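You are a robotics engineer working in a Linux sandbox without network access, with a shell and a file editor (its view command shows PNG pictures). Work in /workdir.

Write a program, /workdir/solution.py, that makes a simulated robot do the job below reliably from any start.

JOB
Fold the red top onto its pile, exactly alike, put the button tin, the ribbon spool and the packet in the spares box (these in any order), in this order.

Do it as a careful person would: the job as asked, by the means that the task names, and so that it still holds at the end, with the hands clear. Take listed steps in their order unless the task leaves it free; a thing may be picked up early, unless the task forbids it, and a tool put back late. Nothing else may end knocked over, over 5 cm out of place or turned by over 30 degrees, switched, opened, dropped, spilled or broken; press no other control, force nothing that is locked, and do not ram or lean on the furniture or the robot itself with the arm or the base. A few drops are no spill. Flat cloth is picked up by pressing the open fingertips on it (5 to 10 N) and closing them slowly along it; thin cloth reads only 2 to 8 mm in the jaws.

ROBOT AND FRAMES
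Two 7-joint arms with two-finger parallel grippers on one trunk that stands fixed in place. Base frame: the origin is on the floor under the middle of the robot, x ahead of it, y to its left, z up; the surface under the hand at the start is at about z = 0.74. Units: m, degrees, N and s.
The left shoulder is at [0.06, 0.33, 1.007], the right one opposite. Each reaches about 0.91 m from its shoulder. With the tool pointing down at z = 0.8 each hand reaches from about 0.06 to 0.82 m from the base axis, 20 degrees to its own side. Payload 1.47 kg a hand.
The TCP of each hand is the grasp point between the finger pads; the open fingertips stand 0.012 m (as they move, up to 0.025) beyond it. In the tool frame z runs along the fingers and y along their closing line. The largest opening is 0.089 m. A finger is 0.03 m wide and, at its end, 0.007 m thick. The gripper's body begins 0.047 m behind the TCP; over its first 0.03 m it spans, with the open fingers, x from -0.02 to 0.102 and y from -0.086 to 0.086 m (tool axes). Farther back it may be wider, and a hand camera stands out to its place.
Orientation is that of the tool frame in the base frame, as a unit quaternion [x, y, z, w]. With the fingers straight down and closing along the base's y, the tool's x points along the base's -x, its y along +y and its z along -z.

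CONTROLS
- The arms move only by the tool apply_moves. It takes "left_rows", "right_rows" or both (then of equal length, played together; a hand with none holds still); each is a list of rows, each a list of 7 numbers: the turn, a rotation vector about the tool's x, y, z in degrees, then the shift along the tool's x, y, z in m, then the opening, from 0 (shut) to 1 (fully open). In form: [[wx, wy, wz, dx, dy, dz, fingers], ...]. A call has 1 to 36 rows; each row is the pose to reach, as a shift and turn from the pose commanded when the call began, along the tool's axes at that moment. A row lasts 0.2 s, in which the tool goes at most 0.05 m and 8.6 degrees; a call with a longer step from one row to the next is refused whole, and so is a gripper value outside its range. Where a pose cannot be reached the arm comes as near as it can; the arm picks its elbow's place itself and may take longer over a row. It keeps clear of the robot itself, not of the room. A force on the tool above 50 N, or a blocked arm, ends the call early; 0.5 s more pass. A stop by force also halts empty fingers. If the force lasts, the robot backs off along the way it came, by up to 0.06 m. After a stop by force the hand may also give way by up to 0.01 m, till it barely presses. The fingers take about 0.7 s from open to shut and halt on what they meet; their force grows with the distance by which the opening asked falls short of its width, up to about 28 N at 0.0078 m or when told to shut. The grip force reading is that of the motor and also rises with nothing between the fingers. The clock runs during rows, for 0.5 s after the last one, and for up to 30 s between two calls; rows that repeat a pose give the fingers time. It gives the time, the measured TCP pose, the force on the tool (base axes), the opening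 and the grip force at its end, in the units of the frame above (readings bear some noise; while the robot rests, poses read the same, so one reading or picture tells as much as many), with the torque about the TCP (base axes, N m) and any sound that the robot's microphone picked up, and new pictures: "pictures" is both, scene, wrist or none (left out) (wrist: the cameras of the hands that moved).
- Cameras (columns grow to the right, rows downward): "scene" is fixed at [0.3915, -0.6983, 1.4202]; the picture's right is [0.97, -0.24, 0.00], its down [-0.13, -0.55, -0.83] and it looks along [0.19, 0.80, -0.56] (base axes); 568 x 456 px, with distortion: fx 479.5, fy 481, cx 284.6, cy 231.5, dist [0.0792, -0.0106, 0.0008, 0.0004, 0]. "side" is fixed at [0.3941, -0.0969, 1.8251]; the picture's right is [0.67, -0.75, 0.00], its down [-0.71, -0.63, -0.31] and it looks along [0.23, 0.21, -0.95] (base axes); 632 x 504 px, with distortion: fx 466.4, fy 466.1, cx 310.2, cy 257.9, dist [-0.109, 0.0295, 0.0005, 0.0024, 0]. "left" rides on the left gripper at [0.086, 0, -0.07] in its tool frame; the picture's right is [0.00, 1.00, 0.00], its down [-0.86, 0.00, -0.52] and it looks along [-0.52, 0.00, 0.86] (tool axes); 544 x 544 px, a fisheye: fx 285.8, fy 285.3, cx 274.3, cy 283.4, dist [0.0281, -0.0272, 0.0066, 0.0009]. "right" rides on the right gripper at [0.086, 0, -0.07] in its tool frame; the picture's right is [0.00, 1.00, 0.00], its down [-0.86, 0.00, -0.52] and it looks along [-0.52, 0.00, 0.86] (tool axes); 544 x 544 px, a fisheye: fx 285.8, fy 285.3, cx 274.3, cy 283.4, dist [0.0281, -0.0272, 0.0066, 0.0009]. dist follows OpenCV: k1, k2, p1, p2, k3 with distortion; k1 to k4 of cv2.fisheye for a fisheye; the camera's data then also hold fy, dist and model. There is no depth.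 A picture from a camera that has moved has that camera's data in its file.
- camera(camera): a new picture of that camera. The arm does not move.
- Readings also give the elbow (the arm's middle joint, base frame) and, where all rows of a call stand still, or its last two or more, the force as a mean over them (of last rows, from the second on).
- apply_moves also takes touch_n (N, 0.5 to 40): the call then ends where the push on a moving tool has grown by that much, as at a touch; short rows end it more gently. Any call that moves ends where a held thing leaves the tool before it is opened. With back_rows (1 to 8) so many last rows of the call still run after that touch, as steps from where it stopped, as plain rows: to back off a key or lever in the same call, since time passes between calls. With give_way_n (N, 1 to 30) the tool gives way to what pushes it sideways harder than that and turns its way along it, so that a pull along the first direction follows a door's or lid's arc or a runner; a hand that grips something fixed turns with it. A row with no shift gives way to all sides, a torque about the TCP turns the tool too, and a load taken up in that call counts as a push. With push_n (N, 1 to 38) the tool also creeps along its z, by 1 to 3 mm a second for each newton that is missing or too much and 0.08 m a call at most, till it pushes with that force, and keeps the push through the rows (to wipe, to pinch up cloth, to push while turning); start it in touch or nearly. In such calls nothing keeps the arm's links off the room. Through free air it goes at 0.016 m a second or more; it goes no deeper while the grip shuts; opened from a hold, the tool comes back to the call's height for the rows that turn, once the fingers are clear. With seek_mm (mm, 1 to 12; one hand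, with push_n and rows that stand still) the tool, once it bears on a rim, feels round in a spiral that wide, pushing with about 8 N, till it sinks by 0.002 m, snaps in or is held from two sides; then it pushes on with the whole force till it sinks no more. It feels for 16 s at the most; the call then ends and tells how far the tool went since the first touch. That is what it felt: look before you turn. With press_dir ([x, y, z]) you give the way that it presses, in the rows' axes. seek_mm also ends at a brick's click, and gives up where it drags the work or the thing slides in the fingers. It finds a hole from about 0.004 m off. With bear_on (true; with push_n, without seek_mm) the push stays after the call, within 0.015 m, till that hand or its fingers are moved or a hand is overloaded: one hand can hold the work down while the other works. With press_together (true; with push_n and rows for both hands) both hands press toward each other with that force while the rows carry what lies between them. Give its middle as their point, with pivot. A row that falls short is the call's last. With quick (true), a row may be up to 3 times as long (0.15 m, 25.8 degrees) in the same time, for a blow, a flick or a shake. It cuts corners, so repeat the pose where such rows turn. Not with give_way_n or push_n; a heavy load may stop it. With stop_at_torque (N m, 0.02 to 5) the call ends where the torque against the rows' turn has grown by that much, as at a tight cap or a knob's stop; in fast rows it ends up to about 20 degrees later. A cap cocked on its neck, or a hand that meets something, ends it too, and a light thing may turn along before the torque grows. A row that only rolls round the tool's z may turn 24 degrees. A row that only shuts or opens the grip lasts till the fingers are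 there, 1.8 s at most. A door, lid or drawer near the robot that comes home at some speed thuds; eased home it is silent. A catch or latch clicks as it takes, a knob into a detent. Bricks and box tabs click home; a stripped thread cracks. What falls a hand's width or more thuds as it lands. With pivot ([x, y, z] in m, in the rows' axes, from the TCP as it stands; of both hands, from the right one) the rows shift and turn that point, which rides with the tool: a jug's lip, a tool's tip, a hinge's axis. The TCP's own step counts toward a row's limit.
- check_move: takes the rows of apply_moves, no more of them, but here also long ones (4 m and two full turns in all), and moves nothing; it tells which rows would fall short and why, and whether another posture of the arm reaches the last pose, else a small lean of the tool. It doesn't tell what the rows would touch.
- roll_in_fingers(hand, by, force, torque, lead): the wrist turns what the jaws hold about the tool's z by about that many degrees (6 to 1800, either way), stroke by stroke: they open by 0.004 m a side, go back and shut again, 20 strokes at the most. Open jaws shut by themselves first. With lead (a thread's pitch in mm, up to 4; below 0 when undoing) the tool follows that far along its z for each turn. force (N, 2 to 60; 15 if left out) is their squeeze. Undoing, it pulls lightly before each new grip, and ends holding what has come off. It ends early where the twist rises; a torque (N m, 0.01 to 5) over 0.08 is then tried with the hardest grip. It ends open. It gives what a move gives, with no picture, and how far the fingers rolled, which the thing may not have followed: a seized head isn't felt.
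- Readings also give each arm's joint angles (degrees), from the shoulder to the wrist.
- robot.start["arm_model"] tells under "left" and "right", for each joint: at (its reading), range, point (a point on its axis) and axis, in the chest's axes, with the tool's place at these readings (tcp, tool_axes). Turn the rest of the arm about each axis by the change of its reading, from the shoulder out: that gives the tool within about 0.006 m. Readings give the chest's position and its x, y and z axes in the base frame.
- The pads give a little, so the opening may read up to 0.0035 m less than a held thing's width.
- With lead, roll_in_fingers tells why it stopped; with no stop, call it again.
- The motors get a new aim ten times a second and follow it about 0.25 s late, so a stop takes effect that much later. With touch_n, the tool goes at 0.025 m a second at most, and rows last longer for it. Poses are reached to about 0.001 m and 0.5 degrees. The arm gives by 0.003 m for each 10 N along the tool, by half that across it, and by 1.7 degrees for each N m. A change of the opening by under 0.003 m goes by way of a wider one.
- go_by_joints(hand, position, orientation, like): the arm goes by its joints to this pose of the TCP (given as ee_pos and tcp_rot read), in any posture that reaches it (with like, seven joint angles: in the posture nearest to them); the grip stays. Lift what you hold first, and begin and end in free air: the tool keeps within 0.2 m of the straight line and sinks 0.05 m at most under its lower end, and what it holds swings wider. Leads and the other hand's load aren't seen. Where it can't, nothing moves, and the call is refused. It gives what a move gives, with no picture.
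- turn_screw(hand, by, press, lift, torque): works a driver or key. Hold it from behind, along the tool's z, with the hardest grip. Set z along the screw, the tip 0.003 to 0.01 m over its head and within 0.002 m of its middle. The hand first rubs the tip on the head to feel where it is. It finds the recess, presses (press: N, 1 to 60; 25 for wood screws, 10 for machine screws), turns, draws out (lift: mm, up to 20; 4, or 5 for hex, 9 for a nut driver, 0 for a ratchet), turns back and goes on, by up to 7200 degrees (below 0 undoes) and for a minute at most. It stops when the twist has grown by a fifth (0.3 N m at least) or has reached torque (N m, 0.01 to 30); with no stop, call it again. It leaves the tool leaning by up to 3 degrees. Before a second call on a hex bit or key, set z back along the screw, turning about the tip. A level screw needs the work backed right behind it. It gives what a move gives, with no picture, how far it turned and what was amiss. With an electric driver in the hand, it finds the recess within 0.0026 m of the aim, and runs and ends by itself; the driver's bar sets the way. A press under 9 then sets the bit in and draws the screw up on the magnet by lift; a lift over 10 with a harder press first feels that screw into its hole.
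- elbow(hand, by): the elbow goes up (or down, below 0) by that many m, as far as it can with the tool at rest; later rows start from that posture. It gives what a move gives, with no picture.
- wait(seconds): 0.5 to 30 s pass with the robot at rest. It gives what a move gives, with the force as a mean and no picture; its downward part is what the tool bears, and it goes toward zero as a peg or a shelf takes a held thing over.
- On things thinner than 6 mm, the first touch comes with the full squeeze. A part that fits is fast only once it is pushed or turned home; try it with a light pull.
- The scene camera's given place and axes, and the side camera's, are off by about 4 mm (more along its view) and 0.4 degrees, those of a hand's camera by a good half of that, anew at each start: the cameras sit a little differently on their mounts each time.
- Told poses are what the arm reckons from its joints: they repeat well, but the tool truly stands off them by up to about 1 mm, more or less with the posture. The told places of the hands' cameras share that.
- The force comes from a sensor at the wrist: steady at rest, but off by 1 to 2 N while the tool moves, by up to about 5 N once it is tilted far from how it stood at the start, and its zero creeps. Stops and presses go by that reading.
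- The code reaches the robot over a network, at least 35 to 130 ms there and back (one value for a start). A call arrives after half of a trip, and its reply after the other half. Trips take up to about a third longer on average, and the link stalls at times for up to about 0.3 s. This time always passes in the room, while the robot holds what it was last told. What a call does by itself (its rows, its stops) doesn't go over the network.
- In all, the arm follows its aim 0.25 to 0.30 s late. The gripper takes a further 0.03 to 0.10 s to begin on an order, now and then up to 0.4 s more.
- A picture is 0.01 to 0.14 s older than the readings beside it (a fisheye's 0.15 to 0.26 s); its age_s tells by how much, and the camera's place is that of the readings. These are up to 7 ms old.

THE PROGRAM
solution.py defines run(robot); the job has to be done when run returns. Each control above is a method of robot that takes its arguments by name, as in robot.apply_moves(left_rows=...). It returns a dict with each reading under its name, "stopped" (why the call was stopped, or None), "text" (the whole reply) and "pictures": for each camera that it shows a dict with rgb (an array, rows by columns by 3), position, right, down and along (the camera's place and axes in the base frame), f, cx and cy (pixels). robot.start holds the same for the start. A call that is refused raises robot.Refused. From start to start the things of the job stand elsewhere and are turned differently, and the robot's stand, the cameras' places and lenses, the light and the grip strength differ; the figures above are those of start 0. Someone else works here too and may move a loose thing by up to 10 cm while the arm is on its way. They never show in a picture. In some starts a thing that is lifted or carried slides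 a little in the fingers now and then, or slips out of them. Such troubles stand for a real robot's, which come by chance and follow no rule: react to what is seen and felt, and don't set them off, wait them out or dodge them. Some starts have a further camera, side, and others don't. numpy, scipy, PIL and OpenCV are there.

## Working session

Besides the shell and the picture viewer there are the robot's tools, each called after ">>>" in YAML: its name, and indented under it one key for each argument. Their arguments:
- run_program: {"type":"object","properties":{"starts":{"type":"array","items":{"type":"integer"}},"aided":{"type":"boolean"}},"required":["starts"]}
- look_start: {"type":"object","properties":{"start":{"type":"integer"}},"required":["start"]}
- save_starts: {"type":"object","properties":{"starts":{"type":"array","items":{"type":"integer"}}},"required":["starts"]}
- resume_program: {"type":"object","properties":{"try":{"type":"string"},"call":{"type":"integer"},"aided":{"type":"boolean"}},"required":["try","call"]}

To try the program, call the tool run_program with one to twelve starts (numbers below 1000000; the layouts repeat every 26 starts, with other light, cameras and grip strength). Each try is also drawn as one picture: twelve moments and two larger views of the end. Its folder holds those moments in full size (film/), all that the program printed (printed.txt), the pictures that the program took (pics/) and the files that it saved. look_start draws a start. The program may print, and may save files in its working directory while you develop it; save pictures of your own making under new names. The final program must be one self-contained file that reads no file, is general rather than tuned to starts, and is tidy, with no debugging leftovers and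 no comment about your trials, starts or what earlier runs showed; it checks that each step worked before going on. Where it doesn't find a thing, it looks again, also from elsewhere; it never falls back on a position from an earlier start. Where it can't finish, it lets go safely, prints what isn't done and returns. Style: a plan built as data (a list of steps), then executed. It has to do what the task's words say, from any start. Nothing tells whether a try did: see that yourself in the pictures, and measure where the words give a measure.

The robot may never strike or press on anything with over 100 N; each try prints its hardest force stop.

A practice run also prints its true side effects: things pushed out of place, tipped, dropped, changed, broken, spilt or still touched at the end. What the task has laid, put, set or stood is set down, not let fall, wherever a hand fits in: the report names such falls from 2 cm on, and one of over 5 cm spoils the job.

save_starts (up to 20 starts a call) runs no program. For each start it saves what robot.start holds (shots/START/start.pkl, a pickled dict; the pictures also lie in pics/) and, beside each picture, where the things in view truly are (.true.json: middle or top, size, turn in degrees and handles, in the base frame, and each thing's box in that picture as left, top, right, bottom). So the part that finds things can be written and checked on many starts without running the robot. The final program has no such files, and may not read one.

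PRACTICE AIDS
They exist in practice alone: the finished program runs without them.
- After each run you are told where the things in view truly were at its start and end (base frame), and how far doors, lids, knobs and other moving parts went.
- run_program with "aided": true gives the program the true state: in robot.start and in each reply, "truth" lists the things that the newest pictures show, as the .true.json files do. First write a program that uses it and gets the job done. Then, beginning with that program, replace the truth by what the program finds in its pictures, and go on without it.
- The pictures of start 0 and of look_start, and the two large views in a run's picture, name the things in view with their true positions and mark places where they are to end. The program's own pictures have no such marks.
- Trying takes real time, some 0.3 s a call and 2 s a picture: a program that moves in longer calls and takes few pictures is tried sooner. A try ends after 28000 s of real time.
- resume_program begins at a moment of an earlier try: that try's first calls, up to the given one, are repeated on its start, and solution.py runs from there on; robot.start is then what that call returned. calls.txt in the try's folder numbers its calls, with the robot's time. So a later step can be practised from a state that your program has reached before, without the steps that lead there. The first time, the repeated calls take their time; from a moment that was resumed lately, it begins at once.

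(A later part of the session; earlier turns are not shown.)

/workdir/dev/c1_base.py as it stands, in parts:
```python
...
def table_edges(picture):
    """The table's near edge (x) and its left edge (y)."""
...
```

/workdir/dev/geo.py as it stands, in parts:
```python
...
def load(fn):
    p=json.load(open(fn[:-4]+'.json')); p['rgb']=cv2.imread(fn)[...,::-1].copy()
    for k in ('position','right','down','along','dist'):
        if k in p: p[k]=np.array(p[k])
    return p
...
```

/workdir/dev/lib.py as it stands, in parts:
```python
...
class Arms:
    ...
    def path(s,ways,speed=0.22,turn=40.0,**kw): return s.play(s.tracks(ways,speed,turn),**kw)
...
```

View /workdir/dev/a.png

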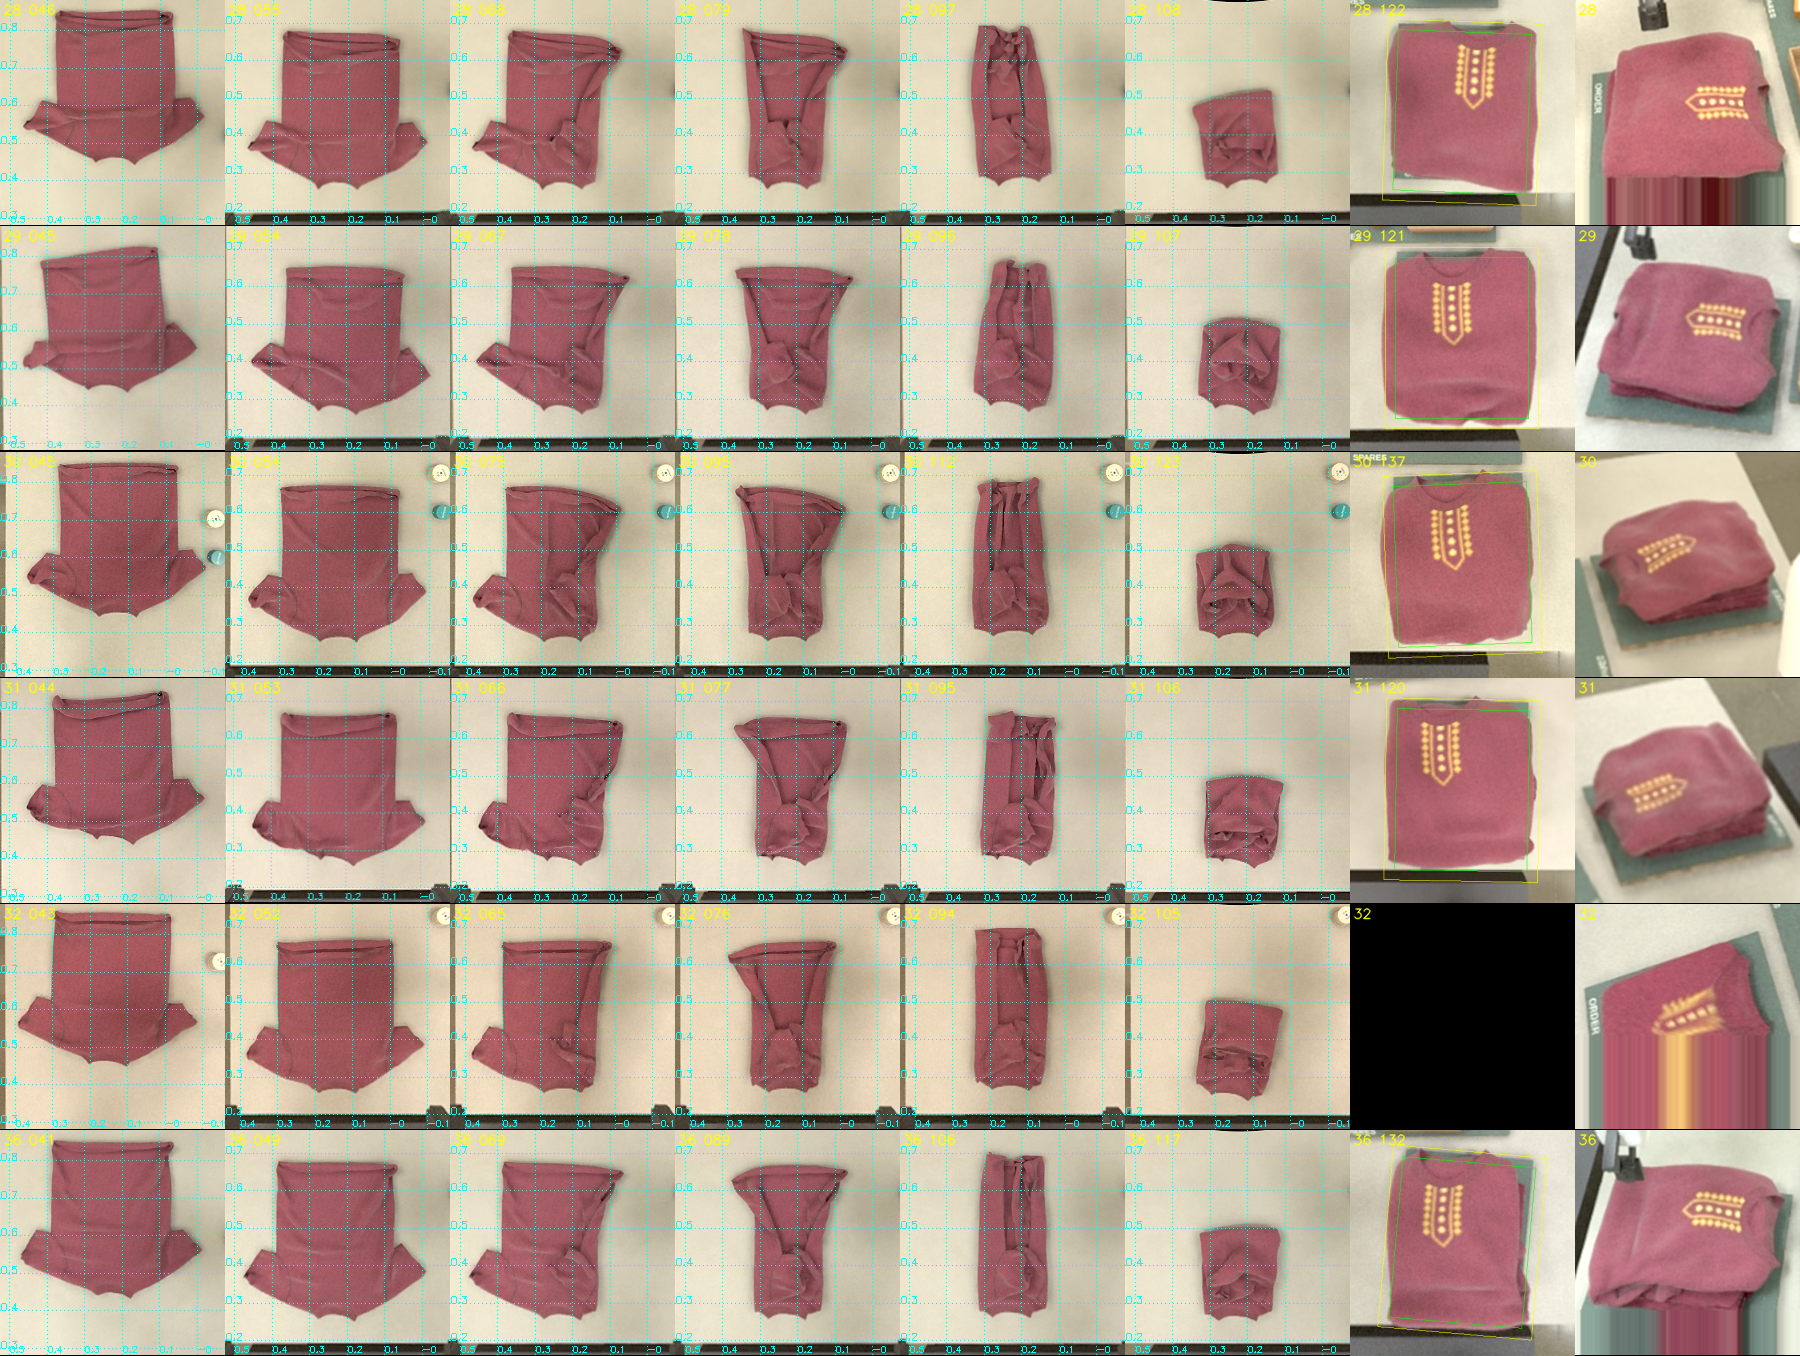

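View /workdir/dev/b.png

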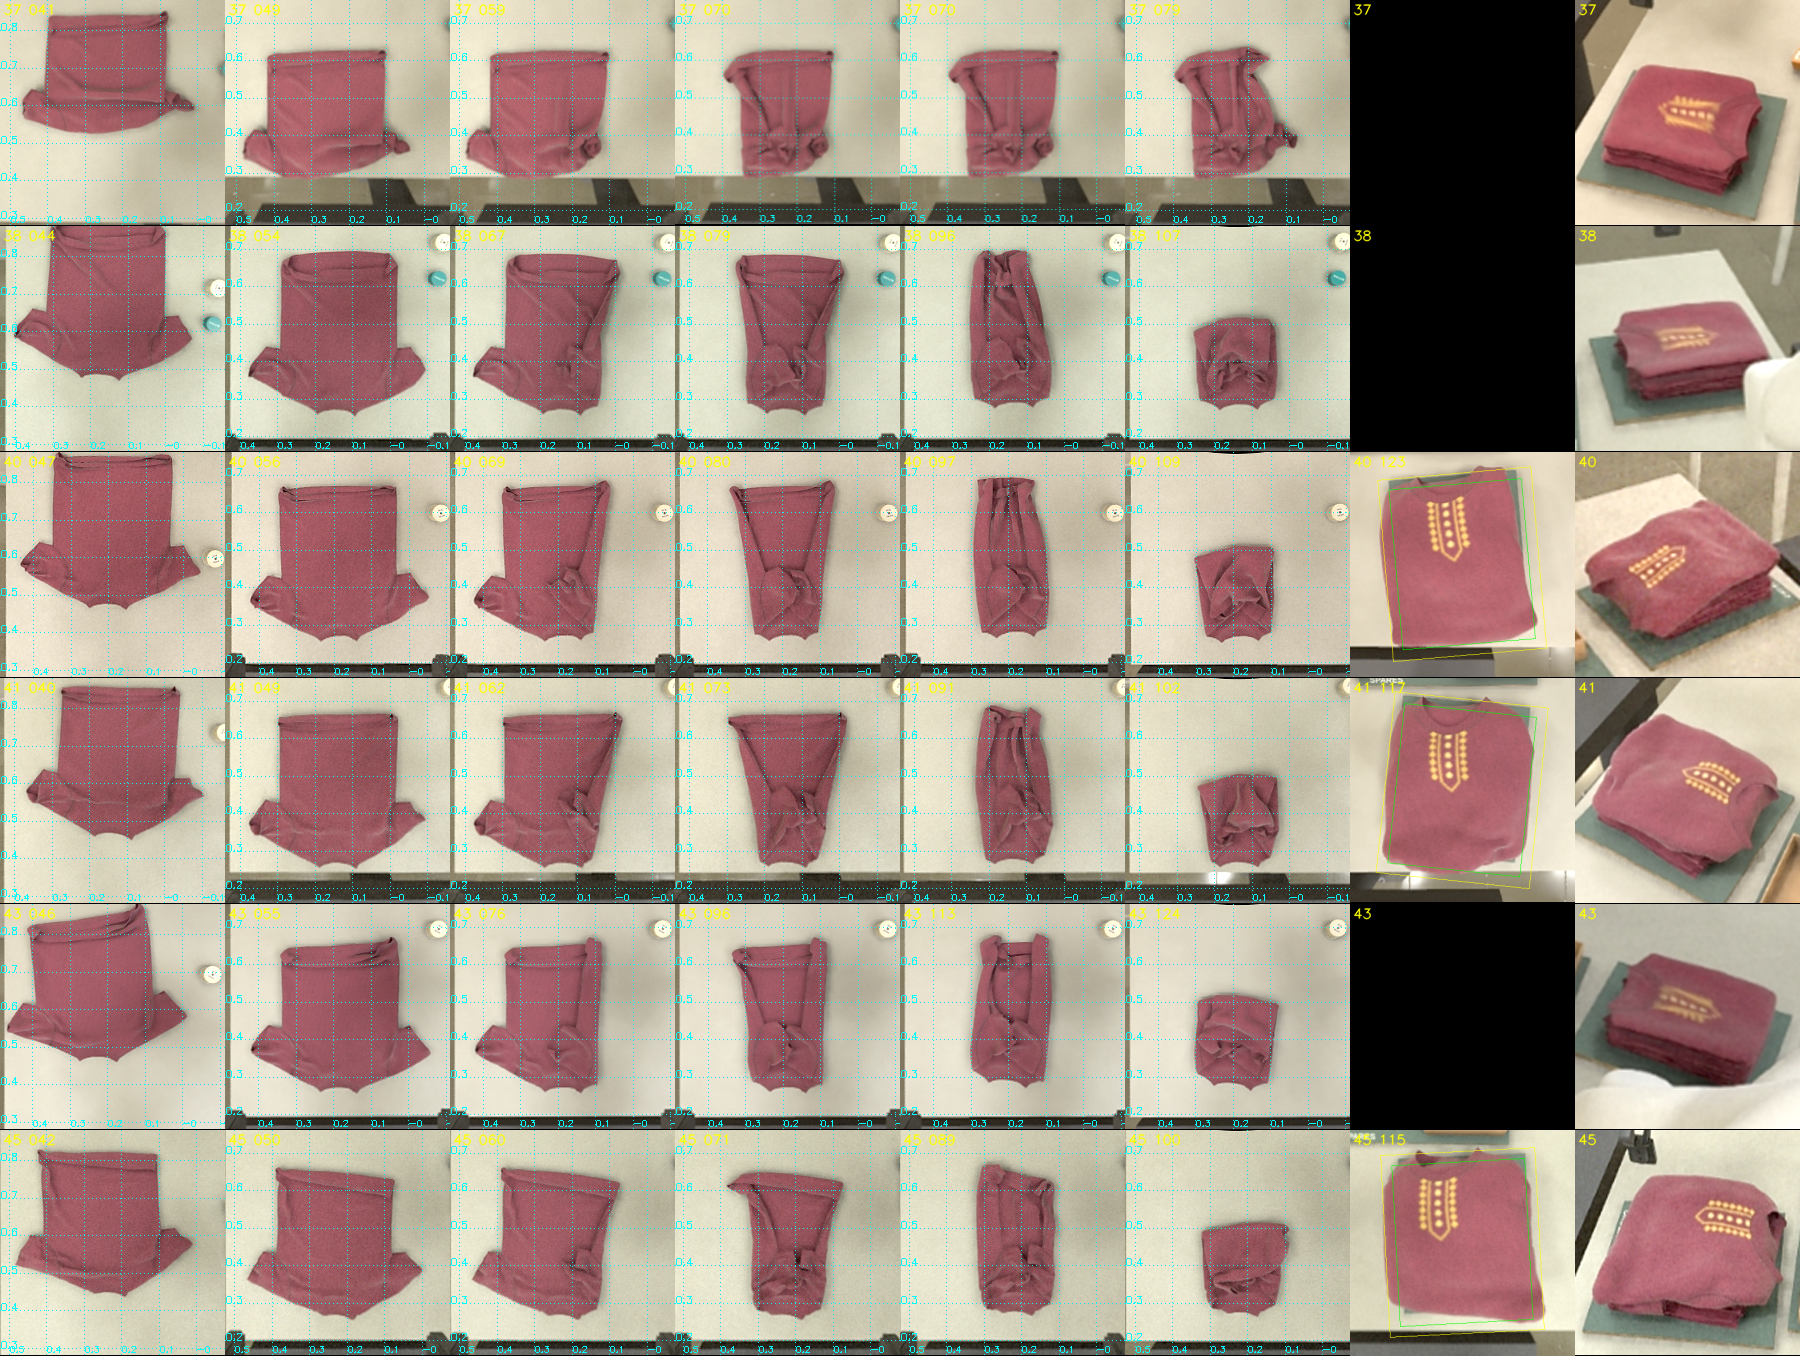

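```bash
cd /workdir/dev; W=300 python show.py 022 0,1,2 31,37,45,29; tail -22 ../runs/022_start32/log.txt | cut -c1-260; for s in 29 31 37 45 30 32; do echo == $s; grep -E '^\[(taut|yoke|shut|release|flat)' ../runs/022_start$s/log.txt | sed -n '2p;5,8p' | cut -c1-200;  done; python - <<'E'
import sys; sys.path.insert(0,'.')
exec(open('c1_base.py').read())
import geo,glob
for d in sorted(glob.glob('../runs/022_*')):
    f=sorted(glob.glob(d+'/pics/*_left.png'))[1]; print(d[-2:],np.round(table_edges(geo.load(f)),3),end=' ')
E
cat piles.py
```

```text
[release] 152/1401 l:[0.373,0.209,0.766] y267 l[-1,-12] Fz0 w3.0 j-6 r:[0.368,0.085,0.766] y87 l[1,12] Fz0 w3.0 j9
[look] 159/1446
   top [[0.348,0.173,0.764],[0.364,0.084,0.761],[0.374,0.15,0.747],[0.325,0.117,0.777]] neck [0.246, 0.154, 0.742] open 0.33 z 0.783
[packet] 159/1446 0.228 0.252 -0.018 0.198
[shut] 170/1544 l:[0.443,0.204,0.75] y267 l[-1,-12] Fz8 w8.4 j-6 r:[0.438,0.051,0.75] y87 l[1,12] Fz6 w9.9 j5
[hang] 173/1613 l:[0.358,0.208,1.037] y267 l[-1,-12] Fz-1 w8.0 j-4 r:[0.351,0.053,1.037] y87 l[1,12] Fz-1 w9.5 j7 scene
   top [[0.309,0.186,0.943],[0.308,0.083,0.949],[0.354,0.154,0.932],[0.319,0.115,0.904]] neck [0.344, 0.137, 0.809] open 0.12 z 1.06
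t) for x, z in way], speed=0.12)
    ~~~~~~~~~^^^^^^^^^^^^^^^^^^^^^^^^^^^^^^^^^^^^^^^^^^^^^^^^^^^^^^^^^^^^^^^^^^^^^^^^^^^^^^^^^^^^^^^^^^^^^^^^^^^^^
  File "solution.py", line 175, in move
    raise Trouble(stopped or "a hand fell short of its pose")
<run_path>.Trouble: a hand fell short of its pose

rmat_exc()[-300:]); A.move({h:pose(grip=0.5) for h in HANDS}); A.rise(1.0)
                                                                                   ~~~~~~^^^^^
  File "solution.py", line 191, in rise
    self.move(low)
    ~~~~~~~~~^^^^^
  File "solution.py", line 175, in move
    raise Trouble(stopped or "a hand fell short of its pose")
<run_path>.Trouble: a hand fell short of its pose

== 29
[taut] 30/243 l:[0.42,0.47,1.14] y60 l[-15,0] Fz-0 w3.5 j-53 r:[0.42,-0.02,1.14] y220 l[-15,0] Fz-0 w2.4 j27 0.245 4.8
[flat] 46/394 [0.532, 0.238] 184.579 0.308 0.156 [-0.016, 0.025]
[shut] 56/434 l:[0.245,0.332,0.747] y255 l[-6,-21] Fz10 w3.5 j9 r:[0.267,0.094,0.746] y95 l[-1,12] Fz8 w3.2 j14
[release] 61/513 l:[0.743,0.38,0.748] y275 l[0,0] Fz3 w3.5 j18 r:[0.763,0.131,0.748] y95 l[32,21] Fz8 w3.2 j0
[flat] 71/567 [0.436, 0.223] 5.698 0.381 [0.015, 0.013]
== 31
[taut] 33/272 l:[0.42,0.463,1.14] y60 l[-15,0] Fz-0 w3.2 j-52 r:[0.42,-0.013,1.14] y220 l[-15,0] Fz-0 w2.3 j27 0.238 3.4
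[flat] 49/406 [0.517, 0.224] 181.963 0.307 0.158 [-0.018, 0.026]
[shut] 59/447 l:[0.233,0.332,0.748] y252 l[-7,-20] Fz6 w2.3 j10 r:[0.244,0.093,0.745] y92 l[-1,12] Fz8 w3.2 j25
[release] 64/520 l:[0.774,0.357,0.748] y272 l[4,0] Fz2 w2.3 j20 r:[0.783,0.108,0.748] y92 l[33,20] Fz8 w2.9 j8
[flat] 72/568 [0.438, 0.214] 2.23 0.395 [0.006, 0.012]
== 37
[taut] 30/221 l:[0.42,0.449,1.14] y60 l[-15,0] Fz-1 w3.2 j-31 r:[0.42,0.001,1.14] y220 l[-15,0] Fz0 w3.2 j26 0.224 4.6
[flat] 44/345 [0.612, 0.249] 179.887 0.292 0.155 [0.021, 0.005]
[shut] 54/387 l:[0.35,0.375,0.745] y270 l[0,-12] Fz6 w3.2 j17 r:[0.353,0.127,0.745] y90 l[0,12] Fz6 w3.6 j-10
[release] 58/450 l:[0.766,0.374,0.748] y270 l[2,0] Fz2 w3.2 j14 r:[0.77,0.124,0.748] y90 l[32,20] Fz5 w3.2 j-12
[flat] 67/502 [0.526, 0.252] -2.153 0.317 [-0.047, 0.001]
== 45
[taut] 29/231 l:[0.42,0.449,1.14] y60 l[0,0] Fz-0 w3.2 j-52 r:[0.42,0.001,1.14] y220 l[0,0] Fz-0 w3.2 j28 0.224 11.5
[flat] 44/415 [0.528, 0.26] 182.138 0.28 0.152 [-0.002, 0.01]
[shut] 54/457 l:[0.284,0.377,0.745] y272 l[0,-12] Fz7 w4.0 j16 r:[0.28,0.128,0.745] y92 l[0,12] Fz8 w3.2 j-15
[release] 58/524 l:[0.758,0.394,0.748] y272 l[0,0] Fz3 w4.0 j18 r:[0.755,0.144,0.748] y92 l[31,21] Fz10 w3.2 j-17
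[flat] 67/578 [0.437, 0.242] 3.151 0.386 [-0.008, 0.005]
== 30
[taut] 31/233 l:[0.42,0.38,1.14] y60 l[-15,0] Fz-0 w3.3 j-23 r:[0.42,-0.096,1.14] y220 l[-15,0] Fz-0 w3.3 j22 0.238 5.2
[flat] 45/358 [0.514, 0.129] 179.891 0.302 0.157 [-0.016, 0.017]
[shut] 55/402 l:[0.246,0.245,0.749] y250 l[-10,-26] Fz6 w3.0 j16 r:[0.244,0.005,0.745] y90 l[0,12] Fz6 w2.2 j34
[release] 60/475 l:[0.793,0.253,0.748] y270 l[8,-1] Fz2 w3.0 j23 r:[0.791,0.003,0.748] y90 l[22,10] Fz8 w2.2 j12
[flat] 69/522 [0.443, 0.121] 1.053 0.409 [0.008, 0.01]
== 32
[taut] 29/241 l:[0.42,0.363,1.14] y60 l[-15,0] Fz-0 w3.0 j-33 r:[0.42,-0.085,1.14] y220 l[-15,0] Fz-0 w3.0 j26 0.224 10.2
[flat] 44/403 [0.528, 0.158] 176.803 0.283 0.154 [-0.014, 0.012]
[shut] 54/446 l:[0.287,0.296,0.747] y267 l[-1,-18] Fz9 w3.4 j21 r:[0.272,0.05,0.745] y87 l[1,12] Fz6 w4.6 j27
[release] 59/521 l:[0.797,0.268,0.748] y267 l[10,-1] Fz4 w3.4 j21 r:[0.781,0.019,0.748] y87 l[22,10] Fz5 w4.2 j12
[flat] 68/569 [0.455, 0.158] -3.178 0.404 [-0.006, 0.009]
28 [0.19  0.534] 29 [0.19  0.525] 30 [0.187 0.432] 31 [0.19  0.528] 32 [0.196 0.429] 36 [0.19  0.531] 37 [0.286 0.573] 38 [0.19  0.429] 40 [0.193 0.477] 41 [0.211 0.429] 43 [0.19  0.477] 45 [0.196 0.525] PILES={0: [0.36, -0.321, -90.0], 1: [0.348, -0.272, -91.0], 2: [0.353, -0.352, -92.0], 3: [0.368, -0.356, -90.0], 4: [0.365, -0.411, -88.0], 5: [0.351, -0.345, -91.0], 6: [0.356, -0.426, -89.0], 7: [0.356, -0.349, -95.0], 8: [0.36, -0.203, -89.0], 9: [0.348, -0.36, -87.0], 10: [0.357, -0.333, -95.0], 11: [0.468, -0.305, -89.0], 12: [0.354, -0.428, -91.0], 13: [0.349, -0.29, -87.0], 14: [0.36, -0.397, -85.0], 15: [0.407, -0.38, -96.0], 16: [0.357, -0.248, -94.0], 17: [0.356, -0.35, -96.0], 18: [0.354, -0.312, -89.0], 19: [0.366, -0.332, -87.0], 20: [0.361, -0.304, -90.0], 21: [0.347, -0.366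, -89.0], 22: [0.353, -0.245, -92.0], 23: [0.347, -0.351, -90.0], 24: [0.357,-0.23,-93.0], 25: [0.35, -0.323, -86.0]}
```

View /workdir/dev/a.png

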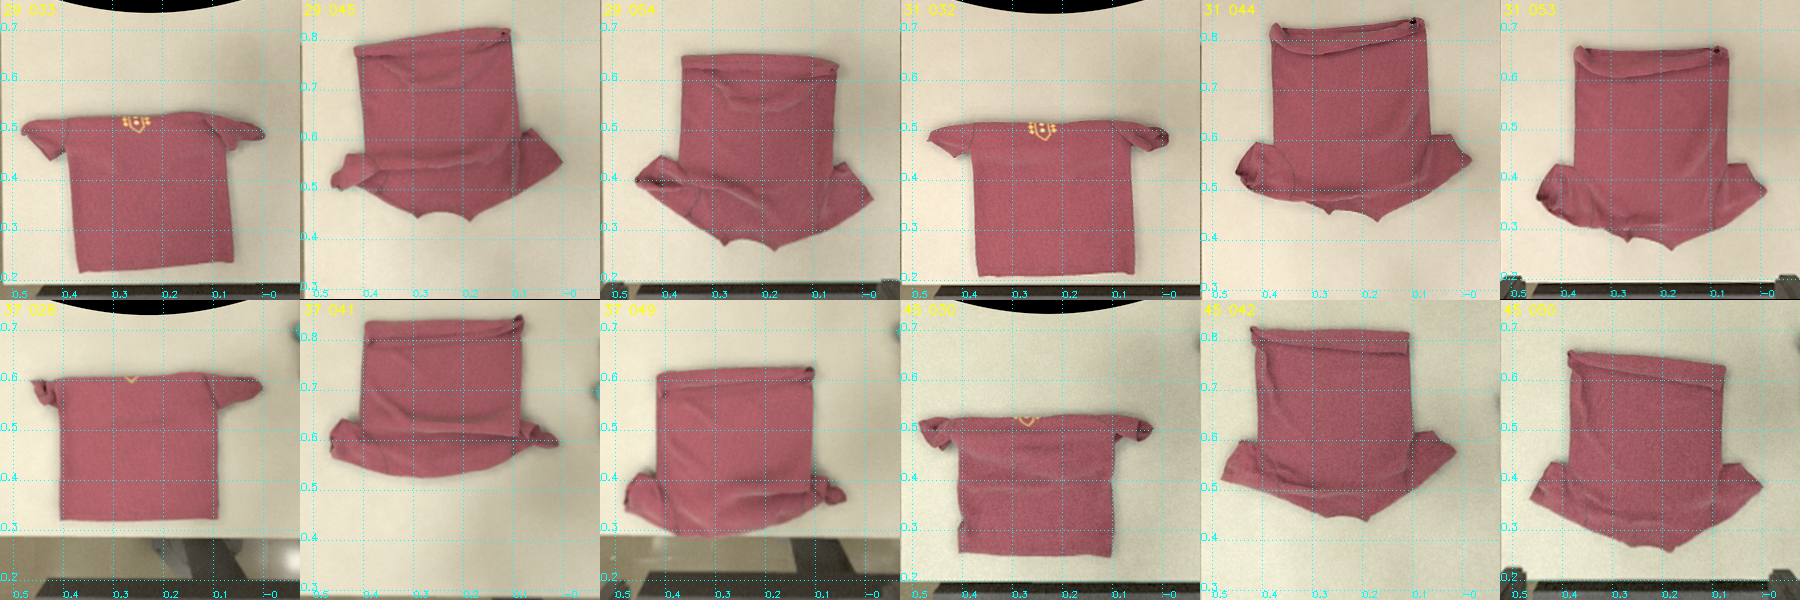

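```bash
cd /workdir/dev; ls; cat mk.sh; cat c1_base.py
```

```text
a.png
b.png
c1_base.py
c1b_things.py
c2_cloth.py
c3_spares.py
crop.py
dig.py
e17.py
fake.py
fin.py
geo.py
hook.py
keys.py
kin.py
lib.py
log.txt
mk.sh
mkkeys.py
mont.py
old
ov.py
piles.py
show.py
t_col.py
t_heap.py
t_pile.py
t_things.py
x1.py
cd /workdir/dev; python mkkeys.py; cat c1_base.py c1b_things.py c3_spares.py c2_cloth.py keys.py hook.py $1 > ../solution.py
"""Fold the red top onto its pile, then put the three spares into the spares box."""
import math
from collections import namedtuple
from contextlib import suppress
from itertools import chain, product

import cv2
import numpy as np
from scipy import ndimage
from scipy.spatial.transform import Rotation

TABLE = 0.74
HANDS = ("left", "right")
SIDE = {"left": 1, "right": -1}
SHOULDER = {hand: np.array([0.06, 0.33 * side, 1.007]) for hand, side in SIDE.items()}
JAW = 0.089  # largest opening
TIP = 0.024  # the shut fingertips stand this far beyond the TCP
KEEP = math.nan  # in a waypoint: leave this number as it is


class Trouble(Exception):
    """A step did not go as planned."""


class Slipped(Trouble):
    """What was held has left the fingers."""


class Crumpled(Trouble):
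    """The top has to be spread out anew."""


# ---------------------------------------------------------------- geometry

def unit(degrees):
    return np.array([math.cos(math.radians(degrees)), math.sin(math.radians(degrees))])


def heading(vector):
    return math.degrees(math.atan2(vector[1], vector[0]))


def length(vector):
    return float(np.linalg.norm(vector))


def turned(vector, degrees):
    return length(vector) * unit(heading(vector) + degrees)


def wrap(degrees, period=360):
    return (degrees + period / 2) % period - period / 2


def pose(xy=(KEEP, KEEP), z=KEEP, yaw=KEEP, lean=(KEEP, KEEP), grip=KEEP):
    """A hand's pose: fingertip place, turn about the vertical, lean of the fingers, opening.

    At yaw 180 the fingers close along y and the camera is on the far side.
    The lean is a horizontal vector, in degrees, toward which the fingers point.
    """
    return np.array([*xy, z, yaw, *lean, grip], float)


def rotation(state):
    tilt = Rotation.from_rotvec([state[5], -state[4], 0], degrees=True)
    return tilt * Rotation.from_euler("z", state[3], degrees=True) * Rotation.from_quat([0, 1, 0, 0])


def tcp(state):
    return state[:3] - rotation(state).apply([0, 0, TIP])


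def clearance(state):
    """How far the lowest corner of the fingertips lies under the pose's point."""
    half = state[6] * JAW / 2
    short = 0.054 - math.sqrt(0.055 ** 2 - (half - 0.009) ** 2)
    corners = [[a * 0.011, b * (half + 0.004), -short] for a in (-1, 1) for b in (-1, 1)]
    return -rotation(state).apply(corners)[:, 2].min()


def misfit(hand, state):
    """By how much a pose has the wrist too near to the shoulder, and by how much too far from it."""
    along = rotation(state).apply([0, 0, 1])
    arm = state[:3] - (TIP + 0.247) * along - SHOULDER[hand]
    stretch = math.hypot(arm @ along, length(arm - (arm @ along) * along) - 0.076)
    return max(0, 0.215 - length(arm)), max(0, stretch - 0.625)


def reach(hand, xy, z, yaw, lean=(0, 0), grip=KEEP, level=False):
    """That pose, leaning as much more or less as the arm needs.

    With level, both fingertips stay at one height, and the hand turns if that is not enough.
    """
    out = unit(heading(xy - SHOULDER[hand][:2]))

    def leaning(more, swing):
        way = unit(yaw + swing) * np.sign(unit(yaw + swing) @ out) if level else out
        return pose(xy, z, yaw + swing, turned(lean, swing) + more * way, grip)

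    def strain(option):
        return sum(map(abs, option)) + 3000 * sum(misfit(hand, leaning(*option)))

    options = product(range(-10, 18, 2), range(-40, 41, 10)) if level else product(range(-20, 42, 2), [0])
    state = leaning(*min(options, key=strain)) if strain((0, 0)) > 0 else leaning(0, 0)
    state[:2] -= out * max(0, misfit(hand, state)[1] - 0.005) * 1.1
    return state


# ---------------------------------------------------------------- moving

class Arms:
    """Moves both hands through waypoints given in the base frame."""

    def __init__(self, robot):
        self.robot = robot
        self.reading = robot.start
        self.state = {}
        for hand in HANDS:
            width = self.width(hand)
            self.state[hand] = pose(grip=min(1.0, width / JAW) if width > 0.015 else 0.0)
            self.measure(hand)

    def width(self, hand):
        return self.reading[hand + "_gripper_width"]

    def force(self, hand):
        return np.array(self.reading[hand + "_wrist_force"])

    def measure(self, hand):
        turn = Rotation.from_quat(self.reading[hand + "_tcp_rot"])
        along = turn.apply([0, 0, 1])
        place = self.reading[hand + "_ee_pos"] + TIP * along
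        lean = math.degrees(math.acos(min(1.0, -along[2]))) * unit(heading(along))
        yaw = -(rotation(pose(yaw=0, lean=lean)).inv() * turn).as_rotvec(degrees=True)[2]
        about = heading(place - SHOULDER[hand]) + 180 + SIDE[hand] * self.reading[hand + "_joint angles"][6]
        self.state[hand] = pose(place[:2], place[2], about + wrap(yaw - about), lean, self.state[hand][6])

    def rows(self, hand, track):
        origin, back = tcp(self.state[hand]), rotation(self.state[hand]).inv()
        return [np.r_[(back * rotation(state)).as_rotvec(degrees=True), back.apply(tcp(state) - origin),
                      np.clip(state[6], 0, 1)].tolist() for state in track]

    def tracks(self, waypoints, speed, spin):
        now = {hand: self.state[hand] for hand in HANDS if any(hand in point for point in waypoints)}
        tracks = {hand: [] for hand in now}
        for point in waypoints:
            steps = {hand: np.nan_to_num(point.get(hand, pose()) - now[hand]) for hand in now}
            count = point.get("rows", 1)
            for step in steps.values():
                turn = math.hypot(abs(step[3]) + 0.4 * length(step[4:6]), length(step[4:6]))
                count = max(count, math.ceil(length(step[:3]) / (0.2 * point.get("speed", speed))), math.ceil(turn / spin))
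            for hand, step in steps.items():
                tracks[hand] += [now[hand] + step * (i + 1) / count for i in range(count)]
                now[hand] = tracks[hand][-1]
        return tracks

    def move(self, *waypoints, speed=0.22, **options):
        """Each waypoint maps hands to poses; "rows" and "speed" in it slow that stretch down."""
        tracks = self.tracks(waypoints, speed, 24 if options.get("quick") else 8)
        for first in range(0, max(map(len, tracks.values())), 36):
            part = {hand: track[first:first + 36] for hand, track in tracks.items()}
            rows = {hand + "_rows": self.rows(hand, track) for hand, track in part.items()}
            self.reading = self.robot.apply_moves(**rows, **options)
            stopped = self.reading["stopped"]
            missed = max(length(tcp(track[-1]) - self.reading[hand + "_ee_pos"]) for hand, track in part.items())
            for hand, track in part.items():
                self.state[hand] = track[-1].copy()
                if stopped or missed > 0.012 or "push_n" in options:
                    self.measure(hand)
            if stopped and "left the tool" in stopped:
                raise Slipped(stopped)
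            if "touch_n" in options and stopped:
                return
            if stopped or (missed > 0.012 and "push_n" not in options):
                raise Trouble(stopped or "a hand fell short of its pose")

    def settle(self, hand, goal):
        """Go to a pose in free air by the joints, which also brings the elbow back upright."""
        side, bearing = SIDE[hand], heading(goal[:2] - SHOULDER[hand][:2])
        try:
            self.reading = self.robot.go_by_joints(
                hand=hand, position=tcp(goal).tolist(), orientation=rotation(goal).as_quat().tolist(),
                like=[-side * bearing, -10, 0, 110, 0, 80, side * (goal[3] - 180 - bearing)])
            self.measure(hand)
        except self.robot.Refused:
            self.move({hand: goal})

    def rise(self, z):
        low = {hand: reach(hand, state[:2], z, state[3], state[4:6]) for hand, state in self.state.items() if state[2] < z}
        if low:
            self.move(low)

    def let_go(self):
        """Open both hands a little and lift them off."""
        for _ in range(3):
            with suppress(Trouble):
                self.move({hand: pose(z=state[2] + 0.005, grip=min(1, self.width(hand) / JAW + 0.1)) for hand, state in self.state.items()})
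                return self.rise(0.9)

    def touch(self, hand, slow_from, lowest):
        """Go down till the hand meets something; tells the height of its fingertips then."""
        self.move({hand: pose(z=slow_from), "speed": 0.025}, {hand: pose(z=lowest), "speed": 0.01}, touch_n=3)
        return self.state[hand][2] - clearance(self.state[hand])

    def picture(self, hand):
        return self.robot.camera(camera=hand)["pictures"][hand]

    def look(self, hand, xy, z=1.13):
        """A picture from above a place, with the other hand out of the way."""
        goals = {arm: parked(arm) for arm in HANDS if arm != hand} | {hand: reach(hand, xy, z, 180, grip=1)}
        self.rise(0.9)
        for arm, goal in goals.items():
            if abs(self.reading[arm + "_joint angles"][2]) > 40:
                self.settle(arm, goal)
        self.move(goals, {hand: pose()})
        return self.picture(hand)


def parked(hand):
    return pose((0.44, 0.3 * SIDE[hand]), 1.05, 180, (0, 0), 1)


# ---------------------------------------------------------------- seeing

def project(picture, points):
    """Pixel places of base-frame points; far outside the picture where they aren't in view."""
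    rays = np.asarray(points, float) - picture["position"]
    x, y, z = (rays @ np.asarray(picture[axis]) for axis in ("right", "down", "along"))
    radius = np.hypot(x, y) + 1e-12
    angle = np.arctan2(radius, z)
    scale = angle * np.polyval([*picture["dist"][3::-1], 1], angle ** 2) / radius
    pixels = np.stack([picture["f"] * scale * x + picture["cx"], picture["fy"] * scale * y + picture["cy"]], -1)
    return np.where(angle[..., None] < 1.2, pixels, -99).astype(np.float32)


def sample(picture, xy, z):
    """The picture's colours at a grid of places on the level z."""
    pixels = project(picture, np.dstack([xy, np.broadcast_to(z, xy.shape[:2])]))
    return cv2.remap(picture["rgb"].astype(np.float32), pixels[..., 0], pixels[..., 1], cv2.INTER_LINEAR)


def grid(x_range, y_range, step):
    return np.dstack(np.meshgrid(np.arange(*x_range, step), np.arange(*y_range, step), indexing="ij"))


def table_colour(picture):
    colours = sample(picture, grid((0.3, 0.95), (-0.6, 0.42), 0.01), TABLE).reshape(-1, 3)
    colours = colours[colours.min(1) > 0]
    return np.median(colours[colours[:, 1] >= np.median(colours[:, 1])], axis=0)


def tints(picture, xy, z):
    """Colours as shares of the table's, which takes out the light and the camera's cast."""
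    return sample(picture, xy, z) / table_colour(picture)


def red_patches(picture, z=TABLE + 0.004, x_range=(0.1, 0.96), y_range=(-0.65, 0.68), step=0.002):
    """The places covered by each piece of red cloth, as it would lie on the level z; largest first."""
    xy = grid(x_range, y_range, step)
    red, green, blue = np.moveaxis(cv2.GaussianBlur(tints(picture, xy, z), (0, 0), 0.7), -1, 0)
    mask = (red > 1.5 * green + 0.02) & (blue > 0.97 * green)
    labels, count = ndimage.label(ndimage.binary_opening(ndimage.binary_fill_holes(mask)))
    patches = [xy[labels == label] for label in range(1, count + 1)]
    return sorted((patch for patch in patches if len(patch) * step ** 2 > 0.008), key=len, reverse=True)


def farthest(points, way):
    """The point that lies farthest in a direction."""
    reach_out = points @ way
    return points[reach_out > reach_out.max() - 0.002].mean(0)


def table_edges(picture):
    """The table's near edge (x) and its left edge (y)."""
    xy = grid((0.1, 0.75), (0.0, 0.75), 0.003)
    light = tints(picture, xy, TABLE)[..., 1]
    along = np.percentile(light[:, :130], 85, axis=1)
    across = np.median(light[80:], axis=0)
    near = np.argmax(along[3:90] - along[:87]) + 2
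    left = np.argmax(across[120:-3] - across[123:]) + 121
    return xy[near, 0, 0], xy[0, left, 1]


def heap_ends(patch):
    """The two places of a heap that lie farthest apart, the nearer one first."""
    hull = cv2.convexHull(patch.astype(np.float32))[:, 0].astype(float)
    spans = np.linalg.norm(hull[:, None] - hull, axis=2)
    ends = sorted(hull[list(np.unravel_index(spans.argmax(), spans.shape))], key=lambda end: end[0])
    return ends



def pattern(picture, patch, z):
    """The places on a piece of red cloth where its yellow print shows."""
    places = patch[None, ::len(patch) // 30000 + 1]
    red, green, blue = tints(picture, places, z)[0].T
    return places[0, (green > 1.25 * blue) & (red > 1.4 * blue)]
```

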